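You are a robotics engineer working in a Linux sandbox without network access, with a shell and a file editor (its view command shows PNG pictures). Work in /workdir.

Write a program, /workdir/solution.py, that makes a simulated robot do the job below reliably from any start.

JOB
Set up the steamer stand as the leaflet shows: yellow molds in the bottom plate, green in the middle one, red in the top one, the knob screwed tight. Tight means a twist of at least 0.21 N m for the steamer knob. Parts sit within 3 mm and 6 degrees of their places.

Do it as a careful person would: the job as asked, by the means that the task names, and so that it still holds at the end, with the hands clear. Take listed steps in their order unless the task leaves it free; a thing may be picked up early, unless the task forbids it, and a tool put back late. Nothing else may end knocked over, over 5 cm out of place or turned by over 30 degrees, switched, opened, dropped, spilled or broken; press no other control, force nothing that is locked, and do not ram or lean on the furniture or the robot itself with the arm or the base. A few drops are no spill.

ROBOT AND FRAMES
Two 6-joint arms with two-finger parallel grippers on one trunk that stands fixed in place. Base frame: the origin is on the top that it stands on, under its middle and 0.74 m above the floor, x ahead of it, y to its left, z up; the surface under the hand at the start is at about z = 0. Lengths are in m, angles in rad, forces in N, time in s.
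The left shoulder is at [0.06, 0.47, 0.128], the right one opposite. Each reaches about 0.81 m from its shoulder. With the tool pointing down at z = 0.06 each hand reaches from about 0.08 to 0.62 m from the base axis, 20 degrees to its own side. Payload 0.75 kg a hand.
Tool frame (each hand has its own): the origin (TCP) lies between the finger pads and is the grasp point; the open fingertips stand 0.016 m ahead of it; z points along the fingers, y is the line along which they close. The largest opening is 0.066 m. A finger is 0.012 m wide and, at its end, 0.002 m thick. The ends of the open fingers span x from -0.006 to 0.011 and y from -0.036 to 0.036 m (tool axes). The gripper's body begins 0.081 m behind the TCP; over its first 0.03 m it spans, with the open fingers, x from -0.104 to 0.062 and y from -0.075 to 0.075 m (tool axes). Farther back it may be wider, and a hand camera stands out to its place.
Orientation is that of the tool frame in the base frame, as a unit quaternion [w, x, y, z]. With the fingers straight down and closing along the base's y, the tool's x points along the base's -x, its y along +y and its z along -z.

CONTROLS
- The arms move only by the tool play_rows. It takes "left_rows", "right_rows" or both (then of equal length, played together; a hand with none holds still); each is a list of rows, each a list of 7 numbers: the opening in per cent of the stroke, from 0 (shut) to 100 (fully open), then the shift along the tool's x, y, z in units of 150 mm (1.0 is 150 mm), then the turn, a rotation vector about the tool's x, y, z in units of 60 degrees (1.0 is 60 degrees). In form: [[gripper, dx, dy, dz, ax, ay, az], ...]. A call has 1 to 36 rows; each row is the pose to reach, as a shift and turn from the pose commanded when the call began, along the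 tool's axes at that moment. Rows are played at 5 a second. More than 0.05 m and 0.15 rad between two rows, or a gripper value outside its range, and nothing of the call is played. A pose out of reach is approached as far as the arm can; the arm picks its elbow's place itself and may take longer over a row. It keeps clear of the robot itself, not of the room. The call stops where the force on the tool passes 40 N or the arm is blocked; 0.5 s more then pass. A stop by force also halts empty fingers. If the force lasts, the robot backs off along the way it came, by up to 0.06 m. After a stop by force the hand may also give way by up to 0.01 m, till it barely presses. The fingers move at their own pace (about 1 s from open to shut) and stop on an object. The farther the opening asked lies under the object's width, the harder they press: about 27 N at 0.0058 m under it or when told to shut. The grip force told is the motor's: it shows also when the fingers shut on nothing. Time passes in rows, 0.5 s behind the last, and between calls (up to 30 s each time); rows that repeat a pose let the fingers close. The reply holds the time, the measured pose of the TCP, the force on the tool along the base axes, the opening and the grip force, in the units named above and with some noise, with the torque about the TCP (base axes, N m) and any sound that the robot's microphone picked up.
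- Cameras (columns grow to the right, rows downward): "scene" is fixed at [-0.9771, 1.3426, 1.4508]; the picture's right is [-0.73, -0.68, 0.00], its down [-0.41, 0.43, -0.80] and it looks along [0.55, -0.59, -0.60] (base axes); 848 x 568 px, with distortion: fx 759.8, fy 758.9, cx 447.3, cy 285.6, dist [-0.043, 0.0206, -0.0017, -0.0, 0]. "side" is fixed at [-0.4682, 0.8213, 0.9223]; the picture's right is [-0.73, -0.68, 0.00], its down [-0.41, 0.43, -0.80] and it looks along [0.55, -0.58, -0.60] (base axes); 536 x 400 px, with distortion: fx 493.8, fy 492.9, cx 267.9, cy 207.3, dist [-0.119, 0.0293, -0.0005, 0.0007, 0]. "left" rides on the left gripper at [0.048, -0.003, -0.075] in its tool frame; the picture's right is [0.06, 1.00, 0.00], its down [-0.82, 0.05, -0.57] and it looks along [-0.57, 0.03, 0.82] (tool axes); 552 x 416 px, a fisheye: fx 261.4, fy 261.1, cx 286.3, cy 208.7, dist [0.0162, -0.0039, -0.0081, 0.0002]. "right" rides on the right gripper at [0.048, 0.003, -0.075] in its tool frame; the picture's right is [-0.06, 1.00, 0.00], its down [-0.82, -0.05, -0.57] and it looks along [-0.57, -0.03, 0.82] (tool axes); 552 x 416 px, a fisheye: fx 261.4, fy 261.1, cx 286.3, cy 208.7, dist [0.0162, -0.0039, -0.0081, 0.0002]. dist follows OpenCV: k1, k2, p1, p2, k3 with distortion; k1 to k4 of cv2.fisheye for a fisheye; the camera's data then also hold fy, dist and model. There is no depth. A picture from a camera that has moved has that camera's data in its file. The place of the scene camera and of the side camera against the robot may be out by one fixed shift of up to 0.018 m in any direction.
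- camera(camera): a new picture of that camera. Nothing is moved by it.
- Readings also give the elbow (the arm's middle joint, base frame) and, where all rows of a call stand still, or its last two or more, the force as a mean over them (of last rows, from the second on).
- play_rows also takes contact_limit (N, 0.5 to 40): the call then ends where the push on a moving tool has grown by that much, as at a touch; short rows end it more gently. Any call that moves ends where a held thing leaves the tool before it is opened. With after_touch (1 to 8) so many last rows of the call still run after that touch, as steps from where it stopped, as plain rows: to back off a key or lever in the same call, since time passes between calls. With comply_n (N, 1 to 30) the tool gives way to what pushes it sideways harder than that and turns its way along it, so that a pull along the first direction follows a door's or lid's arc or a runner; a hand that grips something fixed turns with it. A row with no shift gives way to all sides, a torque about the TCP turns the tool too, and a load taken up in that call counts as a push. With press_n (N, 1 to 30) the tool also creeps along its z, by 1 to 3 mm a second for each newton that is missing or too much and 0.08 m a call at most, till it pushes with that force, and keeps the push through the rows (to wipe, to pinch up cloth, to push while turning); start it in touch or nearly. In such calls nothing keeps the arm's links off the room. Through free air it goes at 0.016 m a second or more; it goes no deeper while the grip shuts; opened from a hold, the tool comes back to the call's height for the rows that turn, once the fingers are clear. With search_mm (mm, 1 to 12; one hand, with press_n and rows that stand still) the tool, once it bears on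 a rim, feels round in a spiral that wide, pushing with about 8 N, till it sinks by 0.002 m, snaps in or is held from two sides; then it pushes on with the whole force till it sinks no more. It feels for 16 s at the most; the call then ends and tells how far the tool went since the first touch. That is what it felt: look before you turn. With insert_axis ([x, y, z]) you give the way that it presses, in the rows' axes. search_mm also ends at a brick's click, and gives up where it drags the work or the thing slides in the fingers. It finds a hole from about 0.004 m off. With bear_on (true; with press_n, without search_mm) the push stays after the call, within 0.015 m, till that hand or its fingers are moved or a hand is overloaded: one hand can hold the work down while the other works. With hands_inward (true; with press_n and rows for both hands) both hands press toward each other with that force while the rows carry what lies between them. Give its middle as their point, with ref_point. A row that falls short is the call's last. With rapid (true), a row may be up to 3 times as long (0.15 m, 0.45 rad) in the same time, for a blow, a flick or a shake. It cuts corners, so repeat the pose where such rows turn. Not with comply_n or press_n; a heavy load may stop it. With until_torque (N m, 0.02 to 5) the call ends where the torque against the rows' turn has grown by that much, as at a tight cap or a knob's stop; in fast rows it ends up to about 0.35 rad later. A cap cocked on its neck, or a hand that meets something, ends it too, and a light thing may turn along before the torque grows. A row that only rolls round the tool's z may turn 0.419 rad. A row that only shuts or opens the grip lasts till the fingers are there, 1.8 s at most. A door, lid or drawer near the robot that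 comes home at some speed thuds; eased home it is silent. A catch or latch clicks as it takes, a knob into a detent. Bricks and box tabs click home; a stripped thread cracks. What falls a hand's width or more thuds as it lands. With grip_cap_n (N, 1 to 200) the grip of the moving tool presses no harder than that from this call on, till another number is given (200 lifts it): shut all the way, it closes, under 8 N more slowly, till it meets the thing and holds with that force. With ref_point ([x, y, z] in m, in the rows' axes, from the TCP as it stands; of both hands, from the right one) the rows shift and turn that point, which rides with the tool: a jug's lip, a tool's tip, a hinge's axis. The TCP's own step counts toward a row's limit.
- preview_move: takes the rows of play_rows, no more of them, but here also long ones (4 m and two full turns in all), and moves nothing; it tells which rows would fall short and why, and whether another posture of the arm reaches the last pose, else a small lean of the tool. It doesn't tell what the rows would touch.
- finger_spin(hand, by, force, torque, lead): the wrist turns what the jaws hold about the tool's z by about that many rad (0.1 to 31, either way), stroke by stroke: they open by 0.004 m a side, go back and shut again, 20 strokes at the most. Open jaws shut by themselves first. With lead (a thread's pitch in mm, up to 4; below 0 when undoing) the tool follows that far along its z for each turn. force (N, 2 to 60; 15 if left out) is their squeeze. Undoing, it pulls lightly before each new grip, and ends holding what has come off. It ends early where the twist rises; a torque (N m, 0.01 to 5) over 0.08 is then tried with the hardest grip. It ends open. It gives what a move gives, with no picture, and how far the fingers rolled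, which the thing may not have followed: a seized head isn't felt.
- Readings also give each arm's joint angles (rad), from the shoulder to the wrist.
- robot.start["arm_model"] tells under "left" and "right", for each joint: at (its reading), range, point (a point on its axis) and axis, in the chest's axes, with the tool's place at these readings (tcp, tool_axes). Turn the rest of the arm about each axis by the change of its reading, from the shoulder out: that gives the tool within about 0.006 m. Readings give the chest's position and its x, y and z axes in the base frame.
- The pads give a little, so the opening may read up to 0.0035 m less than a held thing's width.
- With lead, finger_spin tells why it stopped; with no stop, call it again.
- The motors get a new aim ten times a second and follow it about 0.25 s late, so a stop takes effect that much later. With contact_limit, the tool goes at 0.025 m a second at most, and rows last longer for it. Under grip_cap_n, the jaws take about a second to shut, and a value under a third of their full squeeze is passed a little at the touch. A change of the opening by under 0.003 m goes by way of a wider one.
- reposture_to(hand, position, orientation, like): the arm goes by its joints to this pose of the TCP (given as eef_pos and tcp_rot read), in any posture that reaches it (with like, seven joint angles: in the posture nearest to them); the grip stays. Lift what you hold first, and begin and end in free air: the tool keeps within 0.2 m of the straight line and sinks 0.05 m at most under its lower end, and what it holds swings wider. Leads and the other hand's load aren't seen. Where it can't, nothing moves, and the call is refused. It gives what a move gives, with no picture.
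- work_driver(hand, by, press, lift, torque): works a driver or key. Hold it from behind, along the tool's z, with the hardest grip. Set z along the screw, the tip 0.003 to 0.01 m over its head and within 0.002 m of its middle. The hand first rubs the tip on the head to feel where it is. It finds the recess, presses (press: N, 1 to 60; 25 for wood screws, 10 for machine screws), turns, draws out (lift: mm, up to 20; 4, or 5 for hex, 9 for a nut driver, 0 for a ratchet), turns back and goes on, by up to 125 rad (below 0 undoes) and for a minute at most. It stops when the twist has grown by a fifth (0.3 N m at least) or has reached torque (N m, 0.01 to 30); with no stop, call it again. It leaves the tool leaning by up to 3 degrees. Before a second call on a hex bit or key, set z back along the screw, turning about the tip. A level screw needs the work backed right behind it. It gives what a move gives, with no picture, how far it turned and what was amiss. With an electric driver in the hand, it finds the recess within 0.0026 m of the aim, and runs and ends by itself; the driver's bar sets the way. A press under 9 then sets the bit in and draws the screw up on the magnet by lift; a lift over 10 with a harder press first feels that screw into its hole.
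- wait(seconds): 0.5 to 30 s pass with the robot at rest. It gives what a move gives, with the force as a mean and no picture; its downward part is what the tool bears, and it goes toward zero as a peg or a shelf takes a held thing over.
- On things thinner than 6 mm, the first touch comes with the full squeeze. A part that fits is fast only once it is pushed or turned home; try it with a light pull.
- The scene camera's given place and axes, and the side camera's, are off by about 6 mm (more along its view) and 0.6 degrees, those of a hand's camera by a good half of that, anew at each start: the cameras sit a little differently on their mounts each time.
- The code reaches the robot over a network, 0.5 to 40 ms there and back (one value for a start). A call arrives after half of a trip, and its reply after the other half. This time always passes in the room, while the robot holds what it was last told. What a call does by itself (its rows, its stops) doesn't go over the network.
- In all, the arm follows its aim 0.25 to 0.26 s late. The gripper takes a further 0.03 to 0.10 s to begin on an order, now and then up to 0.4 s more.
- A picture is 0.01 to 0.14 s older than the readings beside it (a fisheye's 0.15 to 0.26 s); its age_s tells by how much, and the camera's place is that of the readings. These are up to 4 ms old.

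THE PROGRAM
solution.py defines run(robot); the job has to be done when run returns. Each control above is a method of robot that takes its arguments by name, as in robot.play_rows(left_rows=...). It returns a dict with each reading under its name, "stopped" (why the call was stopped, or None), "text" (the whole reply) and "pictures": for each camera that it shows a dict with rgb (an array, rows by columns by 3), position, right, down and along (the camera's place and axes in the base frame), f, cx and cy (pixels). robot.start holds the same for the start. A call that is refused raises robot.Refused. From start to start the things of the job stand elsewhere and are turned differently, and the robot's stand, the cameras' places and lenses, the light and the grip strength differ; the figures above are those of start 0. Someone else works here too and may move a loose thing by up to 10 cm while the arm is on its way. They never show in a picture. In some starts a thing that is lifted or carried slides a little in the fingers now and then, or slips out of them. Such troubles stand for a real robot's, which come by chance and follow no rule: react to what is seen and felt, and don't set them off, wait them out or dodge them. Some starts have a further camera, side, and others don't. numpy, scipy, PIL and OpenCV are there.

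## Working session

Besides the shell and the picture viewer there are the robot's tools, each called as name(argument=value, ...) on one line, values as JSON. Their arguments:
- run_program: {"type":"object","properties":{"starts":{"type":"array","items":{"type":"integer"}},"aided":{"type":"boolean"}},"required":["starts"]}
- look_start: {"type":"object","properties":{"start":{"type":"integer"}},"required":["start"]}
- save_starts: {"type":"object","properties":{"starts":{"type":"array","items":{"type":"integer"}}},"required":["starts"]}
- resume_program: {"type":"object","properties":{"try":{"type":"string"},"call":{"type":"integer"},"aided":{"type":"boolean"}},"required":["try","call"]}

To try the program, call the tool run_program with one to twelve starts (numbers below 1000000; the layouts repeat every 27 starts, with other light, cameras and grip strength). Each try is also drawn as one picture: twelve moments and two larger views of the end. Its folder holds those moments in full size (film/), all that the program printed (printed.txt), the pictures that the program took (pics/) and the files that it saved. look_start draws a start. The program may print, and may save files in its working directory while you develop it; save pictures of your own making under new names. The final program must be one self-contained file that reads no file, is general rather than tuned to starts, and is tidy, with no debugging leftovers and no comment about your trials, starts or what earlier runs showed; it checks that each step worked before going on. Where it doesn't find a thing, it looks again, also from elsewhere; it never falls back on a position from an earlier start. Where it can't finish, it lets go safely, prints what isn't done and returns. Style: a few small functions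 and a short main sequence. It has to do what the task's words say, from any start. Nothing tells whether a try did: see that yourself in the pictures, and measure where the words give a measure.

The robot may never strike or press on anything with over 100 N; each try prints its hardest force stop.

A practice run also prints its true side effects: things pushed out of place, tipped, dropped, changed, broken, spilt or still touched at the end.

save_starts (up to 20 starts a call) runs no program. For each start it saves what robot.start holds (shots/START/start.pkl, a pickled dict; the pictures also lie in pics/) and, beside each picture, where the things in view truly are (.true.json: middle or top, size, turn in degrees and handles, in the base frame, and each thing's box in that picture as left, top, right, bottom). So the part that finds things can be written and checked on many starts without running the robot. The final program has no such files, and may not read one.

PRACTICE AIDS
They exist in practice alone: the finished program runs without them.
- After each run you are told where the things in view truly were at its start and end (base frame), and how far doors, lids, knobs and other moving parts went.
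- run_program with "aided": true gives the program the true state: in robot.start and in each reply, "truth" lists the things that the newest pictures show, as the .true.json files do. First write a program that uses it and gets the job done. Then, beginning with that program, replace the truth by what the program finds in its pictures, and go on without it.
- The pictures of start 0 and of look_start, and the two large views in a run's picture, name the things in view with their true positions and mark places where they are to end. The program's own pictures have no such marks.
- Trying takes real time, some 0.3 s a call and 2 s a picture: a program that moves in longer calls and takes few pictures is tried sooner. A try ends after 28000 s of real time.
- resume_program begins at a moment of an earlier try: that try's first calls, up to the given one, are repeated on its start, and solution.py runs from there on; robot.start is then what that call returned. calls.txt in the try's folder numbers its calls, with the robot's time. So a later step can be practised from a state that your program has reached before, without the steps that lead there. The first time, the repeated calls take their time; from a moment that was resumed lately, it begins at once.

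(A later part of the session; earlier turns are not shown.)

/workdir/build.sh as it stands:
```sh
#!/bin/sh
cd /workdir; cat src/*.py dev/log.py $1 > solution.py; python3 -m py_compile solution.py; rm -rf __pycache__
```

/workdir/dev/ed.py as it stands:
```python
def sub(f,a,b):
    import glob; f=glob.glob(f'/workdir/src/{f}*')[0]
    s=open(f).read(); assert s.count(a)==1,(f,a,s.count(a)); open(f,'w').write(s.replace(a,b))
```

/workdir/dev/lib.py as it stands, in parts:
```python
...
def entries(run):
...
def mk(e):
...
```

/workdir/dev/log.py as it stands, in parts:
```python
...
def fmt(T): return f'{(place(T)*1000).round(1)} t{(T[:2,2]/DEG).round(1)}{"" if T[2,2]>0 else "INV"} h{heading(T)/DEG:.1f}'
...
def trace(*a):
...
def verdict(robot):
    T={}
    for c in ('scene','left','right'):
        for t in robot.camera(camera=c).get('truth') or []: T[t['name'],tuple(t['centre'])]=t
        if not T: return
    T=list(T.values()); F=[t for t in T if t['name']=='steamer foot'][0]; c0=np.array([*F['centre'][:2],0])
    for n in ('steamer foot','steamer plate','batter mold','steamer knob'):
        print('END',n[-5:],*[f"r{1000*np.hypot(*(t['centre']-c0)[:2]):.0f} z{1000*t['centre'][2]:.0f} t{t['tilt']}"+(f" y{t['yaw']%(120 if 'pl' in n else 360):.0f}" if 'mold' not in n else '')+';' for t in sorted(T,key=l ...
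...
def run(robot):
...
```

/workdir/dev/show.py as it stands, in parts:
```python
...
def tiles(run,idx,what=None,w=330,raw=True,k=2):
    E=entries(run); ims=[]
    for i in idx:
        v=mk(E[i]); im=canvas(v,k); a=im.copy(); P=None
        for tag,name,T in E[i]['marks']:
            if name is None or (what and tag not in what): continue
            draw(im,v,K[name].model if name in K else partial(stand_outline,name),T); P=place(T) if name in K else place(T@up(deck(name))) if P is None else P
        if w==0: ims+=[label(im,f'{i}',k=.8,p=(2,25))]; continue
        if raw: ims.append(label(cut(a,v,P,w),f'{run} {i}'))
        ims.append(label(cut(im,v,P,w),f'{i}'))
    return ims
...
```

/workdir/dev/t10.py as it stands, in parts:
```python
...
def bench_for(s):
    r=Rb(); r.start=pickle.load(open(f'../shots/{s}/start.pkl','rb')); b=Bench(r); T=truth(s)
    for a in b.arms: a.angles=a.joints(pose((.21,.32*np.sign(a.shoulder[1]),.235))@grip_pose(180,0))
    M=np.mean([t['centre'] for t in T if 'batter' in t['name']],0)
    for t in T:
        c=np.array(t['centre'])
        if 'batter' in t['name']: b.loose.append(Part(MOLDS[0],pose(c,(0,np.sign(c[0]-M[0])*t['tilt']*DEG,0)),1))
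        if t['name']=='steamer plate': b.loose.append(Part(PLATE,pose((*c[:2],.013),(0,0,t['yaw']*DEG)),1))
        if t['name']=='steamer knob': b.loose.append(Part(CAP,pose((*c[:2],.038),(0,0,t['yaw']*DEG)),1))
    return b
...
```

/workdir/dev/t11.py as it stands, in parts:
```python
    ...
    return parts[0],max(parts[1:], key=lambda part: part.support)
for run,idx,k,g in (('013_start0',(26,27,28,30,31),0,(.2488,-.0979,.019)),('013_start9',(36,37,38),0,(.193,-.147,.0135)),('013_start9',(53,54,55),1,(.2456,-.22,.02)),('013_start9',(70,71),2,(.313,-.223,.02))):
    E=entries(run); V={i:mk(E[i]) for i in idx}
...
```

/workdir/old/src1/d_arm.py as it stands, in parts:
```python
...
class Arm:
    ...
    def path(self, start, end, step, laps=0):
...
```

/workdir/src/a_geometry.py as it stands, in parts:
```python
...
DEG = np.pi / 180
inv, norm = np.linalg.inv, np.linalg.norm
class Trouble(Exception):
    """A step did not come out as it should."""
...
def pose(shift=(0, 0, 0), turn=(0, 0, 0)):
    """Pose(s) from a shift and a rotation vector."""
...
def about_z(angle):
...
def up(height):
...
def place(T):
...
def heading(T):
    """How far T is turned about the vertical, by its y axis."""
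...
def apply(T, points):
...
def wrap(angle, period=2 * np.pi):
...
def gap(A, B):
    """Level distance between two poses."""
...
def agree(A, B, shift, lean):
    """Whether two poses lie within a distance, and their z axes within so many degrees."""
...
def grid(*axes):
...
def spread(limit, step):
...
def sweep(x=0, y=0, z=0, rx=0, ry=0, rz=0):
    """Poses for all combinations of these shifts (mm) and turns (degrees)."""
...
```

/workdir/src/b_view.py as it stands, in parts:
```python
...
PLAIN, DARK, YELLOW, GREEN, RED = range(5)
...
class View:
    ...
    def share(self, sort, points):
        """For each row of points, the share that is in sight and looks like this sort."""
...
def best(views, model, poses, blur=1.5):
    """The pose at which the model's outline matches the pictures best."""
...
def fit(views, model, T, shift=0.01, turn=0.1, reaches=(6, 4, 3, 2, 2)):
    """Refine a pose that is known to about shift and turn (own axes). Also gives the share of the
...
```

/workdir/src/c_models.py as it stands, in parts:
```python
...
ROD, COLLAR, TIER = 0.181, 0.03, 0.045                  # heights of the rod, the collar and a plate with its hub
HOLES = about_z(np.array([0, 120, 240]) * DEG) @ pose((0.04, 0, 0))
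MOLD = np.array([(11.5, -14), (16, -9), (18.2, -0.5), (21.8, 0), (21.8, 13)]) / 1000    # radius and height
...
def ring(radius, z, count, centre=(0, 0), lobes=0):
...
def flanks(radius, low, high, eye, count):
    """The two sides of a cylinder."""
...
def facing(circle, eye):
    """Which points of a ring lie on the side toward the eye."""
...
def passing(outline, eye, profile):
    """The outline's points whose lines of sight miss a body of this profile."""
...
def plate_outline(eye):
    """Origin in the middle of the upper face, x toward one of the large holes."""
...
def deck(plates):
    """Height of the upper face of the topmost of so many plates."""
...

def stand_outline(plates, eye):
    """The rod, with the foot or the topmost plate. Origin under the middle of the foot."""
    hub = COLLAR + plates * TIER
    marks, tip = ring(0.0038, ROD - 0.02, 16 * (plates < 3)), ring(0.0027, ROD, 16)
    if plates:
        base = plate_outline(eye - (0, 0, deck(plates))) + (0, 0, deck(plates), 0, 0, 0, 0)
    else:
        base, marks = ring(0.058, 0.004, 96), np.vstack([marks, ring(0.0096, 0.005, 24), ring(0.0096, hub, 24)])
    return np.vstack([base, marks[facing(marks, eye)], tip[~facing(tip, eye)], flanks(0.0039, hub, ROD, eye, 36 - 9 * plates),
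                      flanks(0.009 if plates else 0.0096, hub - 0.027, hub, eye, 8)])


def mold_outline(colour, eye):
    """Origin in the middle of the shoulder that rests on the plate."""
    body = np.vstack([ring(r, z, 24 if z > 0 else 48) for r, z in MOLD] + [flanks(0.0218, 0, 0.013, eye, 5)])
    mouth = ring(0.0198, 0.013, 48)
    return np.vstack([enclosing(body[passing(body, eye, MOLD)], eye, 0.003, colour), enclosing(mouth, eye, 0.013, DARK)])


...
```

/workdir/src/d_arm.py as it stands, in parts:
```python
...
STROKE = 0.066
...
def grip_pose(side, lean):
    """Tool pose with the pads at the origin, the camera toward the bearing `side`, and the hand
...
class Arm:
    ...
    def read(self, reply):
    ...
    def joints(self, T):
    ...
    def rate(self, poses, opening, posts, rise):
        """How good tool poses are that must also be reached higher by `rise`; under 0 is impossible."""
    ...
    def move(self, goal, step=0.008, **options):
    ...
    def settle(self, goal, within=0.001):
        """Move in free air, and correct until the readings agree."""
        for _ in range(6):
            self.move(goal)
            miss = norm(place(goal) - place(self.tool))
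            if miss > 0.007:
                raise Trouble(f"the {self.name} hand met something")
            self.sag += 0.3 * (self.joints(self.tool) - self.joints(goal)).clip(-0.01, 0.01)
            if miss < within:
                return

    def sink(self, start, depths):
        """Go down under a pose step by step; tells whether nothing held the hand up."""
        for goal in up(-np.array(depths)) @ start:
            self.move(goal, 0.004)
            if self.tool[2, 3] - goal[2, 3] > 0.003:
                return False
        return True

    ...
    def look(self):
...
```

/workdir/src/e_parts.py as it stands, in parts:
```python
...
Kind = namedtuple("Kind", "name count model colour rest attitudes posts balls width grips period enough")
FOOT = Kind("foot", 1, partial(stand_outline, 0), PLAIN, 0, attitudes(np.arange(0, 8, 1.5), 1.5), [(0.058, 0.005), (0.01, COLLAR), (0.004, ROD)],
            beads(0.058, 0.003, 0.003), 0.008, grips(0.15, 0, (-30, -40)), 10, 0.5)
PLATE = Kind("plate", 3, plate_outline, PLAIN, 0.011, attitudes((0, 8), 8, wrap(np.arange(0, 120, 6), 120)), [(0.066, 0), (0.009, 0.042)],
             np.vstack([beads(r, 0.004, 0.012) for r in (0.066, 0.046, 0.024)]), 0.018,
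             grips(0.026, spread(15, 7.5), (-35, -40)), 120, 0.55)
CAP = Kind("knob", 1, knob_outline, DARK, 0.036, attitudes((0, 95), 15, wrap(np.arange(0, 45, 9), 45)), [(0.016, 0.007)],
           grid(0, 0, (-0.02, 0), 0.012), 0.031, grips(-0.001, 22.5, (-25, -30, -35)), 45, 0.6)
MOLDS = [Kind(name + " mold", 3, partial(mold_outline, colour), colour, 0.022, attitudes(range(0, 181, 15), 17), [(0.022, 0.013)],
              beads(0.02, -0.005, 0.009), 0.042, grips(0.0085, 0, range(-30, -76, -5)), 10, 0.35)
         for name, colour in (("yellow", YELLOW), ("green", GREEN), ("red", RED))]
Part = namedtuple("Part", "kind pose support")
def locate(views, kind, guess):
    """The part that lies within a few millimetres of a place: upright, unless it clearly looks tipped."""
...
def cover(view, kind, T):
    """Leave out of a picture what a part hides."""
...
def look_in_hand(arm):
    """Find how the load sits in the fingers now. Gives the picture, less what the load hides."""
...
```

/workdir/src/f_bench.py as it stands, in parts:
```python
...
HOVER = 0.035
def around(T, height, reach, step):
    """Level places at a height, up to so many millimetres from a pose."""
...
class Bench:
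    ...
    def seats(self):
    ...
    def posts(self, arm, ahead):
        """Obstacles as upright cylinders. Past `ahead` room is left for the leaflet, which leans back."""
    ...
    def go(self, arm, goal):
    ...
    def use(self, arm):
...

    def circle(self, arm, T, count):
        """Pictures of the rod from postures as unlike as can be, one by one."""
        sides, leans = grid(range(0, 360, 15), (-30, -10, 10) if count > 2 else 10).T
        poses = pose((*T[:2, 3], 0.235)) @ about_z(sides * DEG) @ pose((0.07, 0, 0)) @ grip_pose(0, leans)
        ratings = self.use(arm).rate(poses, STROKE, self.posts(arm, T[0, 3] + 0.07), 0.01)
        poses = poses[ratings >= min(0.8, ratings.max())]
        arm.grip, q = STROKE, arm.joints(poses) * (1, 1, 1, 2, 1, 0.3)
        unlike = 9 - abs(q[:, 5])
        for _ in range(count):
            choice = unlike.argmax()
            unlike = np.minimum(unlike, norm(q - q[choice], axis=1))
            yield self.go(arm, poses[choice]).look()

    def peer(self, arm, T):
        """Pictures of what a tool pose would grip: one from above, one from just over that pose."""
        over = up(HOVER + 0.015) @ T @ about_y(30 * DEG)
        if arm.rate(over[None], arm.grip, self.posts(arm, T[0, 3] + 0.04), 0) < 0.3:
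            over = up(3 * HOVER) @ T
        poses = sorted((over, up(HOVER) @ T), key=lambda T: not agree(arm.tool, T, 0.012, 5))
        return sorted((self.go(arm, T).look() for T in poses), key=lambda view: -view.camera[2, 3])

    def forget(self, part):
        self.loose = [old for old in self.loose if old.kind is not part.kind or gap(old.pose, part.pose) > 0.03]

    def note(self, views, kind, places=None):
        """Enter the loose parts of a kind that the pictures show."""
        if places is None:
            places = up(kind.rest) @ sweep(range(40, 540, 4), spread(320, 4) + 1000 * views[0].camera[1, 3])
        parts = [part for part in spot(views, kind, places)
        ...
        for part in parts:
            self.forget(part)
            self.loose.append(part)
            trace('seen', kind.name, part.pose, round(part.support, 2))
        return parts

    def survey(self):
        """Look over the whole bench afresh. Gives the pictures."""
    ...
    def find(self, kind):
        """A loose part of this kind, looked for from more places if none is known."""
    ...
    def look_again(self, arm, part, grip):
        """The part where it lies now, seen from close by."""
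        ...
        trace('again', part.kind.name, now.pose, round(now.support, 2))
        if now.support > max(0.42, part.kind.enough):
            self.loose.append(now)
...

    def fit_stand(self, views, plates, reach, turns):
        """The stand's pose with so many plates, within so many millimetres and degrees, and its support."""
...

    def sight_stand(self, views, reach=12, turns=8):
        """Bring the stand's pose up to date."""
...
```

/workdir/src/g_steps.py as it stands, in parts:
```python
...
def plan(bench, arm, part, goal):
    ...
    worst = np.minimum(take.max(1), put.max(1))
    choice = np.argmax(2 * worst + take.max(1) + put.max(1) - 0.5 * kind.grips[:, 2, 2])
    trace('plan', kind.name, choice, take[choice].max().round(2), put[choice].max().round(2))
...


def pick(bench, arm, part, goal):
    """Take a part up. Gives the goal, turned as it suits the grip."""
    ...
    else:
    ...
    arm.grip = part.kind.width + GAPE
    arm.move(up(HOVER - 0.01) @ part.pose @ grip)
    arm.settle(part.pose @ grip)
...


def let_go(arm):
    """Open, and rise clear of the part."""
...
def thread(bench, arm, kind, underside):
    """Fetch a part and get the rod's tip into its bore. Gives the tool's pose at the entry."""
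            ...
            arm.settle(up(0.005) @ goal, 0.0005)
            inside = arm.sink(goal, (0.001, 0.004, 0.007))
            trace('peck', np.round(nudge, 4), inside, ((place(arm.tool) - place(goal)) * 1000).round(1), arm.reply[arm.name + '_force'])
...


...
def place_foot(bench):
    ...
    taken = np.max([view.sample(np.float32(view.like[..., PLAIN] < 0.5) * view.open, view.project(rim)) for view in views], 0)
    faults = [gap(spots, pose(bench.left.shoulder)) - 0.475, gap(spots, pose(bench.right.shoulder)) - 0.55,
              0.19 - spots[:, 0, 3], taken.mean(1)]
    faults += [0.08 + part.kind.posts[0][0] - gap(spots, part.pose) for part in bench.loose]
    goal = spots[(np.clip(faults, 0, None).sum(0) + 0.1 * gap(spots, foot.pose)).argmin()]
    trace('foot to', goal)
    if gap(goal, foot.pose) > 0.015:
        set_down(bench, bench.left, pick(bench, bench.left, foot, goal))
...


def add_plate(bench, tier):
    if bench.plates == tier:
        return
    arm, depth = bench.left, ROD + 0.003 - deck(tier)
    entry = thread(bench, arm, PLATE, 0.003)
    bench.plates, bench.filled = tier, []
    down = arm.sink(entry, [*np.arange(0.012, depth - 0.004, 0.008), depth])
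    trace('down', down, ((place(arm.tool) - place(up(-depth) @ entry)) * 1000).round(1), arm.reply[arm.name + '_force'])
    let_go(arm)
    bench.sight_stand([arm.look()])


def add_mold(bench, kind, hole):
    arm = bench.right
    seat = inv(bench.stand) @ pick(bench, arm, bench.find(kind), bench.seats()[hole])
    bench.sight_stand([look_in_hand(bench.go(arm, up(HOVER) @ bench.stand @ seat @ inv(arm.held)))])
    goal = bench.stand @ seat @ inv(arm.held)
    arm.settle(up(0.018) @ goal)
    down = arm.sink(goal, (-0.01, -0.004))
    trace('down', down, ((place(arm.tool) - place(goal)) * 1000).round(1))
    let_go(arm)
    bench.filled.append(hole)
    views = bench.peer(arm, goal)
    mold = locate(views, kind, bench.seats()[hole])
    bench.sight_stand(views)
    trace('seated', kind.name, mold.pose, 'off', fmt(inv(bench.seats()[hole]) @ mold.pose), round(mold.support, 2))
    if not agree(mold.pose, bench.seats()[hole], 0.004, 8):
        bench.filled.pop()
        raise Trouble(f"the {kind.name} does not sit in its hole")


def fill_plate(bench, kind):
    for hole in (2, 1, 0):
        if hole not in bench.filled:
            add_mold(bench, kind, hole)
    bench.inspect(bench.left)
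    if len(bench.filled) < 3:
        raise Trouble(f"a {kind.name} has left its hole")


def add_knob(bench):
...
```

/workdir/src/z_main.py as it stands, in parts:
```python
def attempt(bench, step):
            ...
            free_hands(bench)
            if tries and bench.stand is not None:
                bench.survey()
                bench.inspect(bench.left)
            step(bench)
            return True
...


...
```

```bash
cd /workdir && python3 - <<'EOF'
import sys; sys.path.insert(0,'dev')
from ed import sub
def between(f,a,b,new):
    import glob; f=glob.glob(f'/workdir/src/{f}*')[0]; s=open(f).read(); i=s.index(a); j=s.index(b,i) if b else len(s); open(f,'w').write(s[:i]+new+s[j:])
import inspect
open('dev/ed.py','a').write('''def between(f,a,b,new):
    import glob; f=glob.glob(f'/workdir/src/{f}*')[0]; s=open(f).read(); i=s.index(a); j=s.index(b,i) if b else len(s); open(f,'w').write(s[:i]+new+s[j:])
''')
between('c_','def stand_outline','def mold_outline','''def stand_outline(plates, filled, eye):
    """The rod, with the foot or with the topmost plate and its molds. Origin under the middle of the foot."""
    hub = COLLAR + plates * TIER
    marks, tip = ring(0.0038, ROD - 0.02, 16 * (plates < 3)), ring(0.0027, ROD, 16)
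    if plates:
        base = plate_outline(eye - (0, 0, deck(plates))) + (0, 0, deck(plates), 0, 0, 0, 0)
    else:
        base, marks = ring(0.058, 0.004, 96), np.vstack([marks, ring(0.0096, 0.005, 24), ring(0.0096, hub, 24)])
    base = np.vstack([base, flanks(0.009 if plates else 0.0096, hub - 0.027, hub, eye, 8)])
    for seat in place(up(deck(plates)) @ HOLES[filled]):
        mold, shift = mold_outline(YELLOW + plates - 1, eye - seat), np.r_[seat, 0, 0, 0, 0]
        base = np.vstack([base[passing(base - shift, eye - seat, MOLD[3:])], mold[mold[:, 6] != DARK] + shift])
    return np.vstack([base, marks[facing(marks, eye)], tip[~facing(tip, eye)], flanks(0.0039, hub, ROD, eye, 36 - 9 * plates)])


''')
sub('e_','partial(stand_outline, 0)','partial(stand_outline, 0, [])')
between('f_','    def circle','    def forget','''    def circle(self, arm, T, count):
        """Pictures of the stand from postures as unlike as can be, one by one."""
        sides, leans = grid(range(0, 360, 15), (-30, -10, 10)).T
        back = pose(np.outer(0.08 - 0.0015 * leans, (1, 0, 0)))
        poses = pose((*T[:2, 3], 0.235)) @ about_z(sides * DEG) @ back @ grip_pose(0, leans)
        ratings = self.use(arm).rate(poses, STROKE, self.posts(arm, T[0, 3] + 0.07), 0.01)
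        arm.grip, q = STROKE, arm.joints(poses) * (1, 1, 1, 2, 1, 0.3)
        unlike = (9 + leans / 30 - abs(q[:, 5])) * (ratings >= min(0.8, ratings.max()))
        for _ in range(count):
            choice = unlike.argmax()
            unlike = np.minimum(unlike, norm(q - q[choice], axis=1))
            yield self.go(arm, poses[choice]).look()

    def peer(self, arm, T):
        """Pictures of what a tool pose would grip: one from above, one from just over that pose."""
        tops = pose(place(up(0.06) @ T)) @ grip_pose(*grid(range(0, 360, 15), (-10, 5, 20)).T)
        ratings = arm.rate(tops, arm.grip, self.posts(arm, T[0, 3] + 0.04), 0.01)
        top = tops[np.argmax(ratings - 0.1 * norm(arm.joints(tops) - arm.joints(T), axis=1) + 0.3 * tops[:, 2, 0])]
        if agree(arm.tool, up(HOVER) @ T, 0.012, 5):
            return [arm.look(), self.go(arm, top).look()][::-1]
        return [self.go(arm, goal).look() for goal in (top, up(HOVER) @ T)]

''')
sub('f_','now.support > max(0.42, part.kind.enough)','now.support > 0.35')
between('f_','    def fit_stand',None,'''    def sight_stand(self, views, turns):
        """Bring the stand's pose up to date. It may have turned by so many degrees; with 0, for pictures
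        that show little of it, its height is kept too."""
        model, loose = partial(stand_outline, self.plates, self.filled), turns > 0
        trials = pose(place(self.stand)) @ sweep(spread(12, 1), spread(12, 1), spread(2 * loose, 2), rz=spread(turns, 3))
        rough = best(views, model, trials @ about_z(heading(self.stand)), 2.5)
        T, support = fit(views, model, rough, (0.003, 0.003, 0.002 if loose else 1e-5), (0.003, 0.003, 0.05 if loose else 1e-5))
        trace('stand', self.plates, T, self.filled, round(support, 2))
        if support < 0.3:
            raise Trouble("the stand is not where it was")
        self.stand = T

    def find_stand(self, view):
        rim = ring(0.066, deck(self.plates), 48) if self.plates else ring(0.058, 0.004, 48)
        self.stand = best([view], lambda eye: rim, around(self.stand, 0, 120, 3), 2) @ about_z(heading(self.stand))
        self.sight_stand([view], 45)

    def inspect(self, arm):
        """Find the stand again, and see which molds are in its top plate or lie on it."""
        view, kind = next(self.circle(arm, self.stand, 1)), MOLDS[self.plates - 1]
        self.find_stand(view)
        if self.plates:
            shares = view.share(kind.colour, apply(self.seats(), ring(0.015, 0.006, 24)[:, :3]))
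            trace('shares', shares.round(2))
            self.filled = [hole for hole in self.filled if shares[hole] > 0.4]
            self.note([view], kind, around(self.stand, deck(self.plates) + 0.01, 70, 2))
            for hole in set(np.flatnonzero(shares > 0.4)) - set(self.filled):
                self.enter(Part(kind, self.seats()[hole], 1))


''')
sub('f_','''    def note(self''','''    def enter(self, part):
        self.forget(part)
        self.loose.append(part)

    def note(self''')
sub('f_','''            self.forget(part)
            self.loose.append(part)
            trace''','''            self.enter(part)
            trace''')
sub('g_','for part in bench.loose]','for part in bench.loose if part is not foot]')
sub('g_','- 0.475, gap(spots, pose(bench.right.shoulder)) - 0.55,','- 0.47, gap(spots, pose(bench.right.shoulder)) - 0.565,')
sub('g_','0.19 - spots','0.23 - spots')
sub('g_','gap(goal, foot.pose) > 0.015','gap(goal, foot.pose) > 0.012')
sub('g_','- 0.5 * kind.grips','- 2 * kind.grips')
sub('g_','''    arm.move(up(HOVER - 0.01) @ part.pose @ grip)''','''    bench.go(arm, up(HOVER - 0.01) @ part.pose @ grip)''')
sub('d_','if miss > 0.007:','if miss > 0.012:')
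sub('d_','def sink(self, start, depths):','def sink(self, start, depths, slack=0.004):')
sub('d_','goal[2, 3] > 0.003:','goal[2, 3] > slack:')
sub('g_','arm.sink(goal, (0.001, 0.004, 0.007))','arm.sink(goal, (0.002, 0.006, 0.01), 0.0045)')
between('g_','def add_plate',None,'''def add_plate(bench, tier):
    arm, depth = bench.left, ROD + 0.003 - deck(tier)
    bench.inspect(arm)
    if bench.plates < tier:
        entry = thread(bench, arm, PLATE, 0.003)
        bench.plates, bench.filled = tier, []
        down = arm.sink(entry, [*np.arange(0.016, depth - 0.004, 0.008), depth], 0.008)
        trace('down', down, ((place(arm.tool) - place(up(-depth) @ entry)) * 1000).round(1), arm.reply[arm.name + '_force'])
        let_go(arm)
        bench.sight_stand([arm.look()], 15)


def add_mold(bench, kind, hole):
    arm = bench.right
    seat = inv(bench.stand) @ pick(bench, arm, bench.find(kind), bench.seats()[hole])
    bench.sight_stand([look_in_hand(bench.go(arm, up(HOVER) @ bench.stand @ seat @ inv(arm.held)))], 6)
    goal = bench.stand @ seat @ inv(arm.held)
    arm.settle(up(0.018) @ goal)
    down = arm.sink(goal, (-0.01, -0.004))
    trace('down', down, ((place(arm.tool) - place(goal)) * 1000).round(1))
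    let_go(arm)
    mold = locate(bench.peer(arm, goal), kind, bench.seats()[hole])
    trace('seated', kind.name, mold.pose, 'off', fmt(inv(bench.seats()[hole]) @ mold.pose), round(mold.support, 2))
    if not agree(mold.pose, bench.seats()[hole], 0.005, 8):
        raise Trouble(f"the {kind.name} does not sit in its hole")
    bench.filled.append(hole)


def fill_plate(bench, kind):
    bench.inspect(bench.right)
    for hole in (2, 1, 0):
        if hole not in bench.filled:
            add_mold(bench, kind, hole)
    bench.inspect(bench.right)
    if len(bench.filled) < 3:
        raise Trouble(f"a {kind.name} has left its hole")


def add_knob(bench):
    entry = thread(bench, bench.right, CAP, 0.028)
    let_go(bench.right)
    bench.right.look()
    bench.use(bench.left)


''')
sub('z_','''            if tries and bench.stand is not None:
                bench.survey()
                bench.inspect(bench.left)
''','''            if tries:
                bench.survey()
''')
EOF
sed -i 's/partial(stand_outline,name)/partial(stand_outline,name,[])/' dev/show.py
cat > dev/t14.py <<'EOF'
from t10 import *
import re
from multiprocessing import Pool
cv2.setNumThreads(0)
def one(run):
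    b=bench_for(9); E=entries(run); out=[]; O=[]; lib.trace=lambda *a:O.append(a); rng=np.random.default_rng(0); n=0
    for i,e in enumerate(E):
        for tag,pl,T in e['marks']:
            if tag!='stand': continue
            tr=[t for j in range(i,max(0,i-3),-1) for t in E[j]['truth']]
            foot=[t for t in tr if t['name']=='steamer foot'][0]['centre']
            P=[t for t in tr if t['name']=='steamer plate' and abs(t['centre'][2]-deck(pl)-.02)<.004 and norm(np.subtract(t['centre'],foot)[:2])<.01]
            h=(-110+wrap(P[0]['yaw']-91+110,120))*DEG if P else heading(T)
            S=pose((*T[:2,3],0),(0,0,h)); b.plates=pl
            b.filled=[k for k in range(3) if any('batter' in t['name'] and norm(place(pose((*foot[:2],deck(pl)),(0,0,h))@HOLES[k])-t['centre'])<.008 for t in tr)]
            mode='plate' if e['load']=='plate' else 'mold' if e['load'] else 'far' if e['tag']=='circle' else None
            if not mode: continue
            V=[mk(E[j]) for j in ((i-1,i) if mode=='plate' else (i,))]
            for v in V:
                for tg,nm,H in v.e['marks']:
                    if tg=='in hand': cover(v,PLATE if nm=='plate' else MOLDS[0],H)
            r=[]
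            for off in (0,.025,.05,.08) if mode!='far' else (.05,):
                a=rng.uniform(0,7); b.stand=pose((off*np.cos(a),off*np.sin(a),0))@S
                try: b.find_stand(V[0]) if mode=='far' else b.sight_stand(V,0 if mode=='plate' else 6)
                except Trouble: pass
                r.append(O[-1])
            out.append((mode,run[-2:],i,pl,gap(r[0][2],T)*1000,wrap(heading(r[0][2])-h)/DEG,r[0][2][2,3]*1000,r[0][-1],max([0]+[x[-1] for x in r[1:]])))
    return out
O=sum(Pool(2).map(one,[f'014_start{s}' for s in(3,0,5,31,37)]+['013_start9'],1),[])
for m in('plate','mold','far'): print(m,*[f'{o[1]}/{o[2]}p{o[3]} d{o[4]:.1f} h{o[5]:.0f} z{o[6]:.0f} {o[7]:.2f}'+(f'/{o[8]:.2f};' if o[8] else ';') for o in sorted(O,key=lambda o:o[7]-abs(o[5])/20) if o[0]==m][:13],sum(o[0]==m for o in O))
EOF
./build.sh; cd dev; python3 t14.py
```

```text
plate t9/68p2 d1.4 h0 z-0 0.26/0.10; t3/103p2 d0.8 h0 z-0 0.37/0.13; t0/27p0 d1.2 h-0 z-0 0.38/0.12; t3/69p1 d0.8 h-0 z-0 0.40/0.15; t0/29p0 d0.6 h-0 z-0 0.44/0.21; 37/68p1 d3.3 h-0 z0 0.45/0.24; 31/30p0 d0.3 h-0 z-0 0.48/0.19; t5/27p0 d0.6 h0 z0 0.53/0.42; 37/28p0 d2.1 h0 z0 0.54/0.29; t9/46p1 d0.2 h0 z-0 0.55/0.19; t3/29p0 d0.2 h0 z-0 0.66/0.45; t9/25p0 d1.7 h0 z0 0.76/0.65; 12
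mold 31/73p1 d0.1 h3 z1 0.41/0.17; 31/53p1 d0.1 h3 z-2 0.52/0.15; 31/37p1 d0.5 h3 z0 0.58/0.20; 31/45p1 d0.1 h3 z-1 0.61/0.09; 31/93p1 d0.3 h2 z1 0.59/0.17; t3/60p1 d0.2 h0 z-2 0.55/0.29; t3/108p3 d0.2 h1 z-2 0.58/0.13; t3/88p2 d0.1 h1 z-2 0.57/0.17; 37/47p1 d0.1 h-1 z-3 0.62/0.27; t9/63p2 d0.2 h-0 z-1 0.58/0.18; t9/51p2 d0.1 h-0 z-1 0.59/0.13; 37/59p1 d0.2 h-1 z-1 0.65/0.30; t3/136p3 d0.4 h1 z-2 0.63/0.22; 26
far t3/172p3 d0.6 h2 z-3 0.50; t3/140p3 d0.6 h2 z-3 0.50; t3/154p3 d0.4 h2 z-3 0.50; t3/146p3 d0.2 h3 z-3 0.54; t3/148p3 d0.6 h2 z-3 0.51; t3/162p3 d0.9 h2 z-3 0.52; t3/96p2 d0.6 h2 z-3 0.52; t3/170p3 d0.6 h3 z-3 0.53; t3/156p3 d0.7 h3 z-3 0.53; t3/164p3 d0.7 h2 z-3 0.53; t3/98p2 d0.9 h3 z-3 0.56; t3/64p1 d0.6 h3 z-2 0.64; t3/42p1 d1.0 h2 z-2 0.63; 37
```

```bash
cd /workdir && python3 - <<'EOF'
import sys; sys.path.insert(0,'dev')
from ed import *
sub('f_','if support < 0.3:','if support < (0.35 if loose else 0.2):')
sub('g_','''        bench.plates, bench.filled = tier, []
        down = arm.sink(entry, [*np.arange(0.016, depth - 0.004, 0.008), depth], 0.008)
''','''        bench.plates, bench.filled = tier, []
        arm.sink(entry, np.arange(0.018, 0.06, 0.008), 0.008)
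        T, support = fit([arm.look()], partial(flanks, 0.0039, ROD - 0.012, ROD, count=20), bench.stand, 0.002, 1e-5)
        trace('rod', fmt(T), support)
        down = arm.sink(entry, [*np.arange(0.066, depth - 0.004, 0.008), depth], 0.008)
''')
EOF
./build.sh
```

```text
(no output)
```

run_program(starts=[0,5,9,31,14], aided=true)

```text
start 0: the program ran to its end; ended at 411 s after 191 calls; force stops 0; side effects: st mold00 is still touched; picture: runs/015_start0/film.png
truly, at the start (base frame, m): steamer foot middle [0.223, 0.068, 0.091], turned 30.0 degrees; steamer plate middle [0.217, 0.468, 0.033], turned -179.0 degrees; batter mold middle [0.245, -0.101, 0.024], turned -95.0 degrees; batter mold middle [0.302, -0.241, 0.024], turned -95.0 degrees; batter mold middle [0.378, -0.18, 0.024], turned -95.0 degrees; steamer plate middle [0.201, 0.259, 0.033], turned 29.0 degrees; batter mold middle [0.239, -0.167, 0.024], turned -95.0 degrees; batter mold middle [0.315, -0.107, 0.024], turned -95.0 degrees; batter mold middle [0.372, -0.247, 0.024], turned -95.0 degrees; steamer plate middle [0.399, 0.347, 0.033], turned -32.0 degrees; batter mold middle [0.233, -0.234, 0.024], turned -95.0 degrees; batter mold middle [0.309, -0.174, 0.024], turned -95.0 degrees; batter mold middle [0.404, -0.101, 0.024], turned -109.0 degrees; steamer knob middle [0.296, -0.311, 0.028], turned -95.0 degrees; steamer mold board middle [0.305, -0.207, 0.005], turned -95.0 degrees; steamer stand leaflet middle [0.586, -0.038, 0.133], turned -87.0 degrees
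truly, at the end (base frame, m): steamer foot middle [0.227, 0.073, 0.091], turned 34.0 degrees; steamer plate middle [0.217, 0.468, 0.033], turned -179.0 degrees; batter mold middle [0.214, 0.105, 0.071], turned 24.0 degrees; batter mold middle [0.302, -0.241, 0.024], turned -95.0 degrees; batter mold middle [0.378, -0.18, 0.024], turned -95.0 degrees; steamer plate middle [0.227, 0.073, 0.053], turned -41.0 degrees; batter mold middle [0.239, -0.167, 0.024], turned -95.0 degrees; batter mold middle [0.315, -0.107, 0.024], turned -95.0 degrees; batter mold middle [0.372, -0.247, 0.024], turned -95.0 degrees; steamer plate middle [0.399, 0.347, 0.033], turned -32.0 degrees; batter mold middle [0.233, -0.234, 0.024], turned -95.0 degrees; batter mold middle [0.309, -0.174, 0.024], turned -95.0 degrees; batter mold middle [0.404, -0.101, 0.024], turned -109.0 degrees; steamer knob middle [0.296, -0.311, 0.028], turned -95.0 degrees; steamer plate board middle [0.333, 0.349, 0.005], turned -92.0 degrees; steamer mold board middle [0.305, -0.207, 0.005], turned -95.0 degrees
Trouble: the yellow mold does not sit in its hole
Trouble: the yellow mold does not sit well in the fingers
Trouble: the yellow mold does not sit well in the fingers
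Trouble: the right arm has no clear way
Trouble: the right arm has no clear way
Trouble: the right arm has no clear way
Not done: yellow molds, plate 2, green molds, plate 3, red molds, knob

start 5: the program ran to its end; ended at 782 s after 307 calls; force stops 0; side effects: st foot is still touched; picture: runs/015_start5/film.png
truly, at the start (base frame, m): steamer foot middle [0.303, 0.082, 0.091], turned 51.0 degrees; steamer plate middle [0.276, 0.444, 0.033], turned -90.0 degrees; batter mold middle [0.248, -0.098, 0.024], turned -90.0 degrees; batter mold middle [0.319, -0.232, 0.024], turned -90.0 degrees; batter mold middle [0.441, -0.16, 0.018], turned -81.0 degrees; steamer plate middle [0.276, 0.296, 0.033], turned -90.0 degrees; batter mold middle [0.194, -0.158, 0.018], turned 21.0 degrees; batter mold middle [0.318, -0.098, 0.024], turned -90.0 degrees; batter mold middle [0.405, -0.229, 0.024], turned 109.0 degrees; steamer plate middle [0.406, 0.37, 0.033], turned -30.0 degrees; batter mold middle [0.249, -0.232, 0.024], turned -90.0 degrees; batter mold middle [0.318, -0.165, 0.024], turned -90.0 degrees; batter mold middle [0.388, -0.098, 0.024], turned -90.0 degrees; steamer knob middle [0.319, -0.303, 0.028], turned -90.0 degrees; steamer mold board middle [0.319, -0.198, 0.005], turned -90.0 degrees; steamer plate board middle [0.34, 0.37, 0.005], turned -90.0 degrees
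truly, at the end (base frame, m): steamer foot middle [0.275, 0.045, 0.091], turned 47.0 degrees; steamer plate middle [0.276, 0.444, 0.033], turned -90.0 degrees; batter mold middle [0.236, 0.049, 0.033], turned -26.0 degrees; batter mold middle [0.3, 0.08, 0.039], turned -172.0 degrees; batter mold middle [0.441, -0.16, 0.018], turned -81.0 degrees; steamer plate middle [0.275, 0.046, 0.053], turned 25.0 degrees; batter mold middle [0.194, -0.158, 0.018], turned 21.0 degrees; batter mold middle [0.318, -0.098, 0.024], turned -90.0 degrees; batter mold middle [0.405, -0.229, 0.024], turned 109.0 degrees; steamer plate middle [0.406, 0.37, 0.033], turned -30.0 degrees; batter mold middle [0.249, -0.232, 0.024], turned -90.0 degrees; batter mold middle [0.318, -0.165, 0.024], turned -90.0 degrees; batter mold middle [0.388, -0.098, 0.024], turned -90.0 degrees; steamer knob middle [0.319, -0.303, 0.028], turned -90.0 degrees; steamer plate board middle [0.34, 0.37, 0.005], turned -90.0 degrees; steamer mold board middle [0.319, -0.198, 0.005], turned -90.0 degrees
Trouble: the yellow mold does not sit in its hole
Trouble: there is no sure way to grip the yellow mold
Trouble: the right arm has no clear way
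Trouble: the right arm has no clear way
Trouble: the right arm has no clear way
Trouble: the right arm has no clear way
Not done: yellow molds, plate 2, green molds, plate 3, red molds, knob

start 9: the program ran to its end; ended at 1090 s after 597 calls; force stops 0; side effects: none; picture: runs/015_start9/film.png
truly, at the start (base frame, m): steamer foot middle [0.319, -0.005, 0.091], turned 71.0 degrees; steamer plate middle [0.222, 0.427, 0.033], turned 3.0 degrees; batter mold middle [0.196, -0.145, 0.019], turned -53.0 degrees; batter mold middle [0.316, -0.289, 0.024], turned -91.0 degrees; batter mold middle [0.443, -0.217, 0.018], turned -93.0 degrees; steamer plate middle [0.282, 0.252, 0.033], turned -86.0 degrees; batter mold middle [0.246, -0.221, 0.024], turned -91.0 degrees; batter mold middle [0.317, -0.155, 0.024], turned -91.0 degrees; batter mold middle [0.386, -0.289, 0.024], turned -91.0 degrees; steamer plate middle [0.406, 0.335, 0.033], turned -26.0 degrees; batter mold middle [0.246, -0.288, 0.024], turned -91.0 degrees; batter mold middle [0.316, -0.222, 0.024], turned -91.0 degrees; batter mold middle [0.442, -0.161, 0.018], turned -7.0 degrees; steamer knob middle [0.315, -0.36, 0.028], turned -91.0 degrees; steamer mold board middle [0.316, -0.255, 0.005], turned -91.0 degrees; steamer plate board middle [0.341, 0.33, 0.005], turned -86.0 degrees
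truly, at the end (base frame, m): steamer foot middle [0.262, 0.052, 0.091], turned 79.0 degrees; steamer plate middle [0.262, 0.052, 0.143], turned -131.0 degrees; batter mold middle [0.231, 0.076, 0.033], turned 151.0 degrees; batter mold middle [0.298, 0.068, 0.033], turned -38.0 degrees; batter mold middle [0.257, 0.013, 0.033], turned 9.0 degrees; steamer plate middle [0.262, 0.052, 0.053], turned -7.0 degrees; batter mold middle [0.3, 0.066, 0.078], turned 101.0 degrees; batter mold middle [0.231, 0.077, 0.078], turned -60.0 degrees; batter mold middle [0.256, 0.013, 0.078], turned -110.0 degrees; steamer plate middle [0.262, 0.052, 0.098], turned -129.0 degrees; batter mold middle [0.254, 0.012, 0.123], turned 31.0 degrees; batter mold middle [0.231, 0.077, 0.123], turned -168.0 degrees; batter mold middle [0.3, 0.064, 0.123], turned 15.0 degrees; steamer knob middle [0.262, 0.052, 0.19], turned 12.0 degrees; steamer mold board middle [0.316, -0.255, 0.005], turned -91.0 degrees; steamer plate board middle [0.341, 0.33, 0.005], turned -86.0 degrees
Trouble: the red mold does not sit in its hole
Trouble: the red mold does not sit in its hole

start 31: the program ran to its end; ended at 851 s after 357 calls; force stops 0; side effects: st foot is still touched; picture: runs/015_start31/film.png
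truly, at the start (base frame, m): steamer foot middle [0.176, 0.076, 0.091], turned 109.0 degrees; steamer plate middle [0.226, 0.394, 0.033], turned -90.0 degrees; batter mold middle [0.166, -0.129, 0.024], turned 174.0 degrees; batter mold middle [0.253, -0.285, 0.024], turned -98.0 degrees; batter mold middle [0.387, -0.231, 0.018], turned 167.0 degrees; steamer plate middle [0.226, 0.246, 0.033], turned -90.0 degrees; batter mold middle [0.192, -0.209, 0.024], turned -98.0 degrees; batter mold middle [0.271, -0.152, 0.024], turned -98.0 degrees; batter mold middle [0.322, -0.295, 0.024], turned -98.0 degrees; steamer plate middle [0.356, 0.32, 0.033], turned -30.0 degrees; batter mold middle [0.183, -0.276, 0.024], turned -98.0 degrees; batter mold middle [0.262, -0.219, 0.024], turned -98.0 degrees; batter mold middle [0.34, -0.162, 0.024], turned -98.0 degrees; steamer knob middle [0.243, -0.356, 0.028], turned -98.0 degrees; steamer mold board middle [0.257, -0.252, 0.005], turned -98.0 degrees; steamer stand leaflet middle [0.567, 0.016, 0.133], turned -89.0 degrees
truly, at the end (base frame, m): steamer foot middle [0.309, 0.015, 0.091], turned 107.0 degrees; steamer plate middle [0.226, 0.394, 0.033], turned -90.0 degrees; batter mold middle [0.271, 0.007, 0.033], turned 106.0 degrees; batter mold middle [0.325, 0.053, 0.033], turned 178.0 degrees; batter mold middle [0.386, -0.229, 0.018], turned 167.0 degrees; steamer plate middle [0.31, 0.015, 0.053], turned 40.0 degrees; batter mold middle [0.192, -0.209, 0.024], turned -98.0 degrees; batter mold middle [0.271, -0.152, 0.024], turned -98.0 degrees; batter mold middle [0.334, -0.298, 0.024], turned -95.0 degrees; steamer plate middle [0.356, 0.32, 0.033], turned -30.0 degrees; batter mold middle [0.189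, -0.268, 0.024], turned -89.0 degrees; batter mold middle [0.262, -0.219, 0.024], turned -98.0 degrees; batter mold middle [0.34, -0.162, 0.024], turned -98.0 degrees; steamer knob middle [0.242, -0.356, 0.028], turned -98.0 degrees; steamer plate board middle [0.29, 0.32, 0.005], turned -90.0 degrees; steamer stand leaflet middle [0.567, 0.016, 0.133], turned -89.0 degrees
Trouble: the foot is not seen well enough
Trouble: the right arm has no clear way
Trouble: the right arm has no clear way
Trouble: the yellow mold does not sit in its hole
Trouble: the right arm has no clear way
Trouble: the right arm has no clear way
Trouble: the right arm has no clear way
Not done: yellow molds, plate 2, green molds, plate 3, red molds, knob

start 14: the program ran to its end; ended at 737 s after 345 calls; force stops 0; side effects: st mold01 is still touched; picture: runs/015_start14/film.png
truly, at the start (base frame, m): steamer foot middle [0.237, 0.032, 0.091], turned -81.0 degrees; steamer plate middle [0.226, 0.444, 0.033], turned -90.0 degrees; batter mold middle [0.18, -0.087, 0.018], turned -39.0 degrees; batter mold middle [0.274, -0.255, 0.024], turned -101.0 degrees; batter mold middle [0.356, -0.203, 0.024], turned -101.0 degrees; steamer plate middle [0.159, 0.286, 0.033], turned 13.0 degrees; batter mold middle [0.219, -0.175, 0.024], turned -101.0 degrees; batter mold middle [0.3, -0.123, 0.024], turned -101.0 degrees; batter mold middle [0.343, -0.269, 0.024], turned -101.0 degrees; steamer plate middle [0.356, 0.37, 0.033], turned -30.0 degrees; batter mold middle [0.206, -0.241, 0.024], turned -101.0 degrees; batter mold middle [0.287, -0.189, 0.024], turned -101.0 degrees; batter mold middle [0.369, -0.137, 0.024], turned -101.0 degrees; steamer knob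 middle [0.26, -0.324, 0.028], turned -101.0 degrees; steamer mold board middle [0.281, -0.222, 0.005], turned -101.0 degrees; steamer stand leaflet middle [0.553, 0.054, 0.133], turned -89.0 degrees
truly, at the end (base frame, m): steamer foot middle [0.237, 0.032, 0.091], turned -81.0 degrees; steamer plate middle [0.226, 0.444, 0.033], turned -90.0 degrees; batter mold middle [0.18, -0.087, 0.018], turned -39.0 degrees; batter mold middle [0.278, -0.25, 0.043], turned -101.0 degrees; batter mold middle [0.203, 0.011, 0.033], turned -58.0 degrees; steamer plate middle [0.236, 0.032, 0.053], turned -57.0 degrees; batter mold middle [0.219, -0.175, 0.024], turned -101.0 degrees; batter mold middle [0.3, -0.123, 0.024], turned -101.0 degrees; batter mold middle [0.343, -0.268, 0.024], turned -101.0 degrees; steamer plate middle [0.356, 0.37, 0.033], turned -30.0 degrees; batter mold middle [0.206, -0.241, 0.024], turned -101.0 degrees; batter mold middle [0.287, -0.189, 0.024], turned -101.0 degrees; batter mold middle [0.369, -0.137, 0.024], turned -101.0 degrees; steamer knob middle [0.26, -0.324, 0.028], turned -101.0 degrees; steamer mold board middle [0.281, -0.221, 0.005], turned -101.0 degrees; steamer plate board middle [0.29, 0.37, 0.005], turned -90.0 degrees
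Trouble: the left arm stopped: stopped in row 22 (left hand): the held thing left the tool; the commanded pose is now the measured one
Trouble: the right arm has no clear way
Trouble: the right arm has no clear way
Trouble: the right arm has no clear way
Trouble: the right arm has no clear way
Trouble: the right arm has no clear way
Trouble: the right arm has no clear way
Not done: yellow molds, plate 2, green molds, plate 3, red molds, knob
```

```bash
cd /workdir && cat > sum.sh <<'EOF'
#!/bin/sh
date; for d in /workdir/runs/$1*; do echo $d; grep -E "TROUBLE|CRASH|END|cpu|Error" $d/trace.txt | cut -c1-170; done
EOF
chmod +x sum.sh; ./sum.sh 015
```

```text
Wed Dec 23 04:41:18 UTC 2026
/workdir/runs/015_start0
35 TROUBLE the yellow mold does not sit in its hole
43 TROUBLE the yellow mold does not sit well in the fingers
51 TROUBLE the yellow mold does not sit well in the fingers
51 TROUBLE the right arm has no clear way
51 TROUBLE the right arm has no clear way
51 TROUBLE the right arm has no clear way
END  foot r0 z91 t0 y34;
END plate r395 z33 t0 y61; r324 z33 t0 y88; r0 z53 t0 y79;
END  mold r323 z24 t0; r295 z24 t0; r240 z24 t0; r200 z24 t0; r351 z24 t0; r307 z24 t0; r260 z24 t0; r248 z24 t0; r35 z71 t3;
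END  knob r390 z28 t0 y265;
51 cpu 88.1273
/workdir/runs/015_start14
24 TROUBLE the left arm stopped: stopped in row 22 (left hand): the held thing left the tool; the commanded pose is now the measured one
48 TROUBLE the right arm has no clear way
58 TROUBLE the right arm has no clear way
68 TROUBLE the right arm has no clear way
78 TROUBLE the right arm has no clear way
88 TROUBLE the right arm has no clear way
98 TROUBLE the right arm has no clear way
END  foot r0 z91 t0 y279;
END plate r412 z33 t0 y30; r358 z33 t0 y90; r1 z53 t0 y63;
END  mold r132 z18 t59; r208 z24 t0; r167 z24 t0; r318 z24 t0; r275 z24 t0; r227 z24 t0; r214 z24 t0; r40 z33 t0; r285 z43 t0;
END  knob r357 z28 t0 y259;
98 cpu 187.0336
/workdir/runs/015_start31
19 TROUBLE the foot is not seen well enough
64 TROUBLE the right arm has no clear way
72 TROUBLE the right arm has no clear way
87 TROUBLE the yellow mold does not sit in its hole
97 TROUBLE the right arm has no clear way
107 TROUBLE the right arm has no clear way
115 TROUBLE the right arm has no clear way
END  foot r0 z91 t0 y107;
END plate r388 z33 t0 y30; r309 z33 t0 y90; r1 z53 t0 y40;
END  mold r256 z18 t25; r253 z24 t0; r171 z24 t0; r314 z24 t0; r307 z24 t0; r239 z24 t0; r180 z24 t0; r39 z33 t0; r41 z33 t2;
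END  knob r377 z28 t0 y262;
115 cpu 196.9392
/workdir/runs/015_start5
45 TROUBLE the yellow mold does not sit in its hole
58 TROUBLE there is no sure way to grip the yellow mold
70 TROUBLE the right arm has no clear way
82 TROUBLE the right arm has no clear way
90 TROUBLE the right arm has no clear way
99 TROUBLE the right arm has no clear way
END  foot r0 z91 t0 y47;
END plate r399 z33 t0 y30; r350 z33 t0 y90; r1 z53 t0 y25;
END  mold r264 z18 t31; r219 z18 t59; r149 z24 t0; r303 z24 t0; r278 z24 t0; r214 z24 t0; r182 z24 t0; r39 z33 t0; r43 z39 t33;
END  knob r351 z28 t0 y270;
99 cpu 165.3427
/workdir/runs/015_start9
111 TROUBLE the red mold does not sit in its hole
122 TROUBLE the red mold does not sit in its hole
END  foot r0 z91 t0 y79;
END plate r0 z53 t0 y113; r0 z98 t0 y111; r0 z143 t0 y109;
END  mold r39 z33 t0; r39 z33 t0; r39 z33 t0; r40 z78 t0; r40 z78 t0; r39 z78 t0; r41 z123 t0; r40 z123 t0; r40 z123 t0;
END  knob r0 z190 t0 y12;
150 cpu 157.8084
```

```bash
cd /workdir && cat > tr.sh <<'EOF'
#!/bin/sh
awk -v a=$2 -v b=$3 '$1>=a && $1<=b' /workdir/runs/$1/trace.txt | grep -vE " seen |^END|${4:-XXX}" | sed 's/in hand \([a-z ]*\)\[.*slid/in hand \1 slid/; s/seated.*off/seated off/; s/ mold//' | tr -s ' ' | cut -c1-130
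EOF
chmod +x tr.sh; ./tr.sh 015_start0 28 43; echo; ./tr.sh 015_start9 106 122 "plan|shares"; echo; ./tr.sh 015_start14 21 33; grep -hE "foot to|offsets" runs/015_start{31,9}/trace.txt; grep -h " rod " runs/015*/trace.txt | awk '{print $NF}' | tr '\n' ' '
```

```text
28 stand 1 [225.6 66.9 -3.2] t[ 0.6 -0. ] h-151.4 [] 0.62
29 stand 1 [224.2 68.2 -0.2] t[0. 0.1] h-152.1 [] 0.73
29 shares [0. 0. 0.]
29 plan yellow 6 0.79 0.58
31 again yellow [247.1 -99.9 23.4] t[-0.2 0.1] h-0.0 0.58
32 in hand yellow slid [-0.7 0.5 0.7] t[-1.4 -0.1] h-0.1 [0.39, 0.45] 0.0426
33 in hand yellow slid [ 0.1 -1.4 -0.3] t[0. 0.] h-0.0 [0.35, 0.19] 0.0426
33 stand 1 [224.1 67.4 -1. ] t[0.2 0.2] h-152.5 [] 0.76
33 down True [-0.5 -0.7 1.8]
35 seated off [ 1. 0.1 -2.9] t[-3.9 8.1] h-86.6 0.39
35 TROUBLE the yellow does not sit in its hole
40 stand 1 [224.7 66.7 -0.9] t[-0.1 0.1] h-147.9 [] 0.67
40 shares [0. 0. 0.44]
40 plan yellow 6 0.29 0.56
42 again yellow [224.8 107.3 31.3] t[-4.8 2.1] h-0.5 0.37
43 in hand yellow slid [-6.3 -3.8 0.6] t[-0.1 -0. ] h0.0 [0.21, 0.25] 0.041
43 TROUBLE the yellow does not sit well in the fingers

107 again red [ 439. -166.6 17.1] t[22.1 2.5] h-2.5 0.5
108 in hand red slid [ 1. 0.8 -0. ] t[ 4.3 -0.9] h-0.1 [0.33, 0.55] 0.0427
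109 in hand red slid [-0.1 -0.3 0.6] t[0.1 0.2] h0.0 [0.48, 0.49] 0.0427
109 stand 3 [268.5 52.6 -1.2] t[-0.1 0.2] h-102.5 [2] 0.76
109 down True [0.9 0.1 6.5]
111 seated off [ 1.4 -0.5 -1.1] t[-7.5 4.4] h-18.1 0.48
111 TROUBLE the red does not sit in its hole
116 stand 3 [268.5 53.2 -1.8] t[0. 0.1] h-102.8 [2] 0.62
118 again red [307.3 65.2 121.6] t[-6.1 1.1] h-1.2 0.54
119 in hand red slid [ 4.2 1.9 -4.7] t[ 3.4 -1.8] h-0.2 [0.27, 0.37] 0.0413
120 in hand red slid [-6.3 -0.9 3.2] t[ 2. -0.1] h-0.0 [0.36, 0.43] 0.0413
120 stand 3 [265.2 49.7 -0.3] t[-0. 0.1] h-103.3 [2] 0.68
120 down True [-0.6 0.9 5.6]
122 seated off [-0.3 -1.3 -1.3] t[-7.6 9.6] h-17.7 0.5
122 TROUBLE the red does not sit in its hole

21 stand 0 [236.9 32.6 0.5] t[-0.3 0. ] h-64.2 [] 0.62
21 plan plate 0 0.89 0.95
23 again plate [155.9 285.8 13.9] t[-0.8 0.7] h44.4 0.56
24 in hand plate slid [ 1.1 -0.7 -0.9] t[-2.2 0.8] h-5.2 [0.25, 0.94] 0.0162
24 TROUBLE the left arm stopped: stopped in row 22 (left hand): the held thing left the tool; the commanded pose is now the measur
29 stand 0 [236.8 32.4 0.8] t[-0.2 -0. ] h-22.2 [] 0.56
29 plan plate 4 0.91 0.97
31 again plate [241.5 234.9 13. ] t[-0.7 0.4] h-14.9 0.89
32 in hand plate slid [ 0.9 -0.3 -0.3] t[0.1 0.1] h-0.7 [0.96, 0.96] 0.0165
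33 in hand plate slid [-0.1 -0.1 0. ] t[ 0.1 -0. ] h-0.2 [0.81, 0.82] 0.0165
38 offsets [-1.2  0.3 -0.3  3.7  1.6 -0.5  1.2  0.2 -0.1  1.  -2.4  0.8] [0.238  0.0836] [7, 7] [0.43 1.4  3.79]
42 foot to [238.   63.6   0. ] t[0. 0.] h-0.0
16 offsets [ 1.4  0.   0.1 -5.4 -1.2 -1.8 -0.6 -0.   0.2 -0.5  1.4  2.4] [ 0.3179 -0.0097] [7, 7] [0.51 1.23 2.53]
20 foot to [267.9  50.3   0. ] t[0. 0.] h-0.0
0.25 0.5 0.55 0.325 0.625 0.9 0.5 
```

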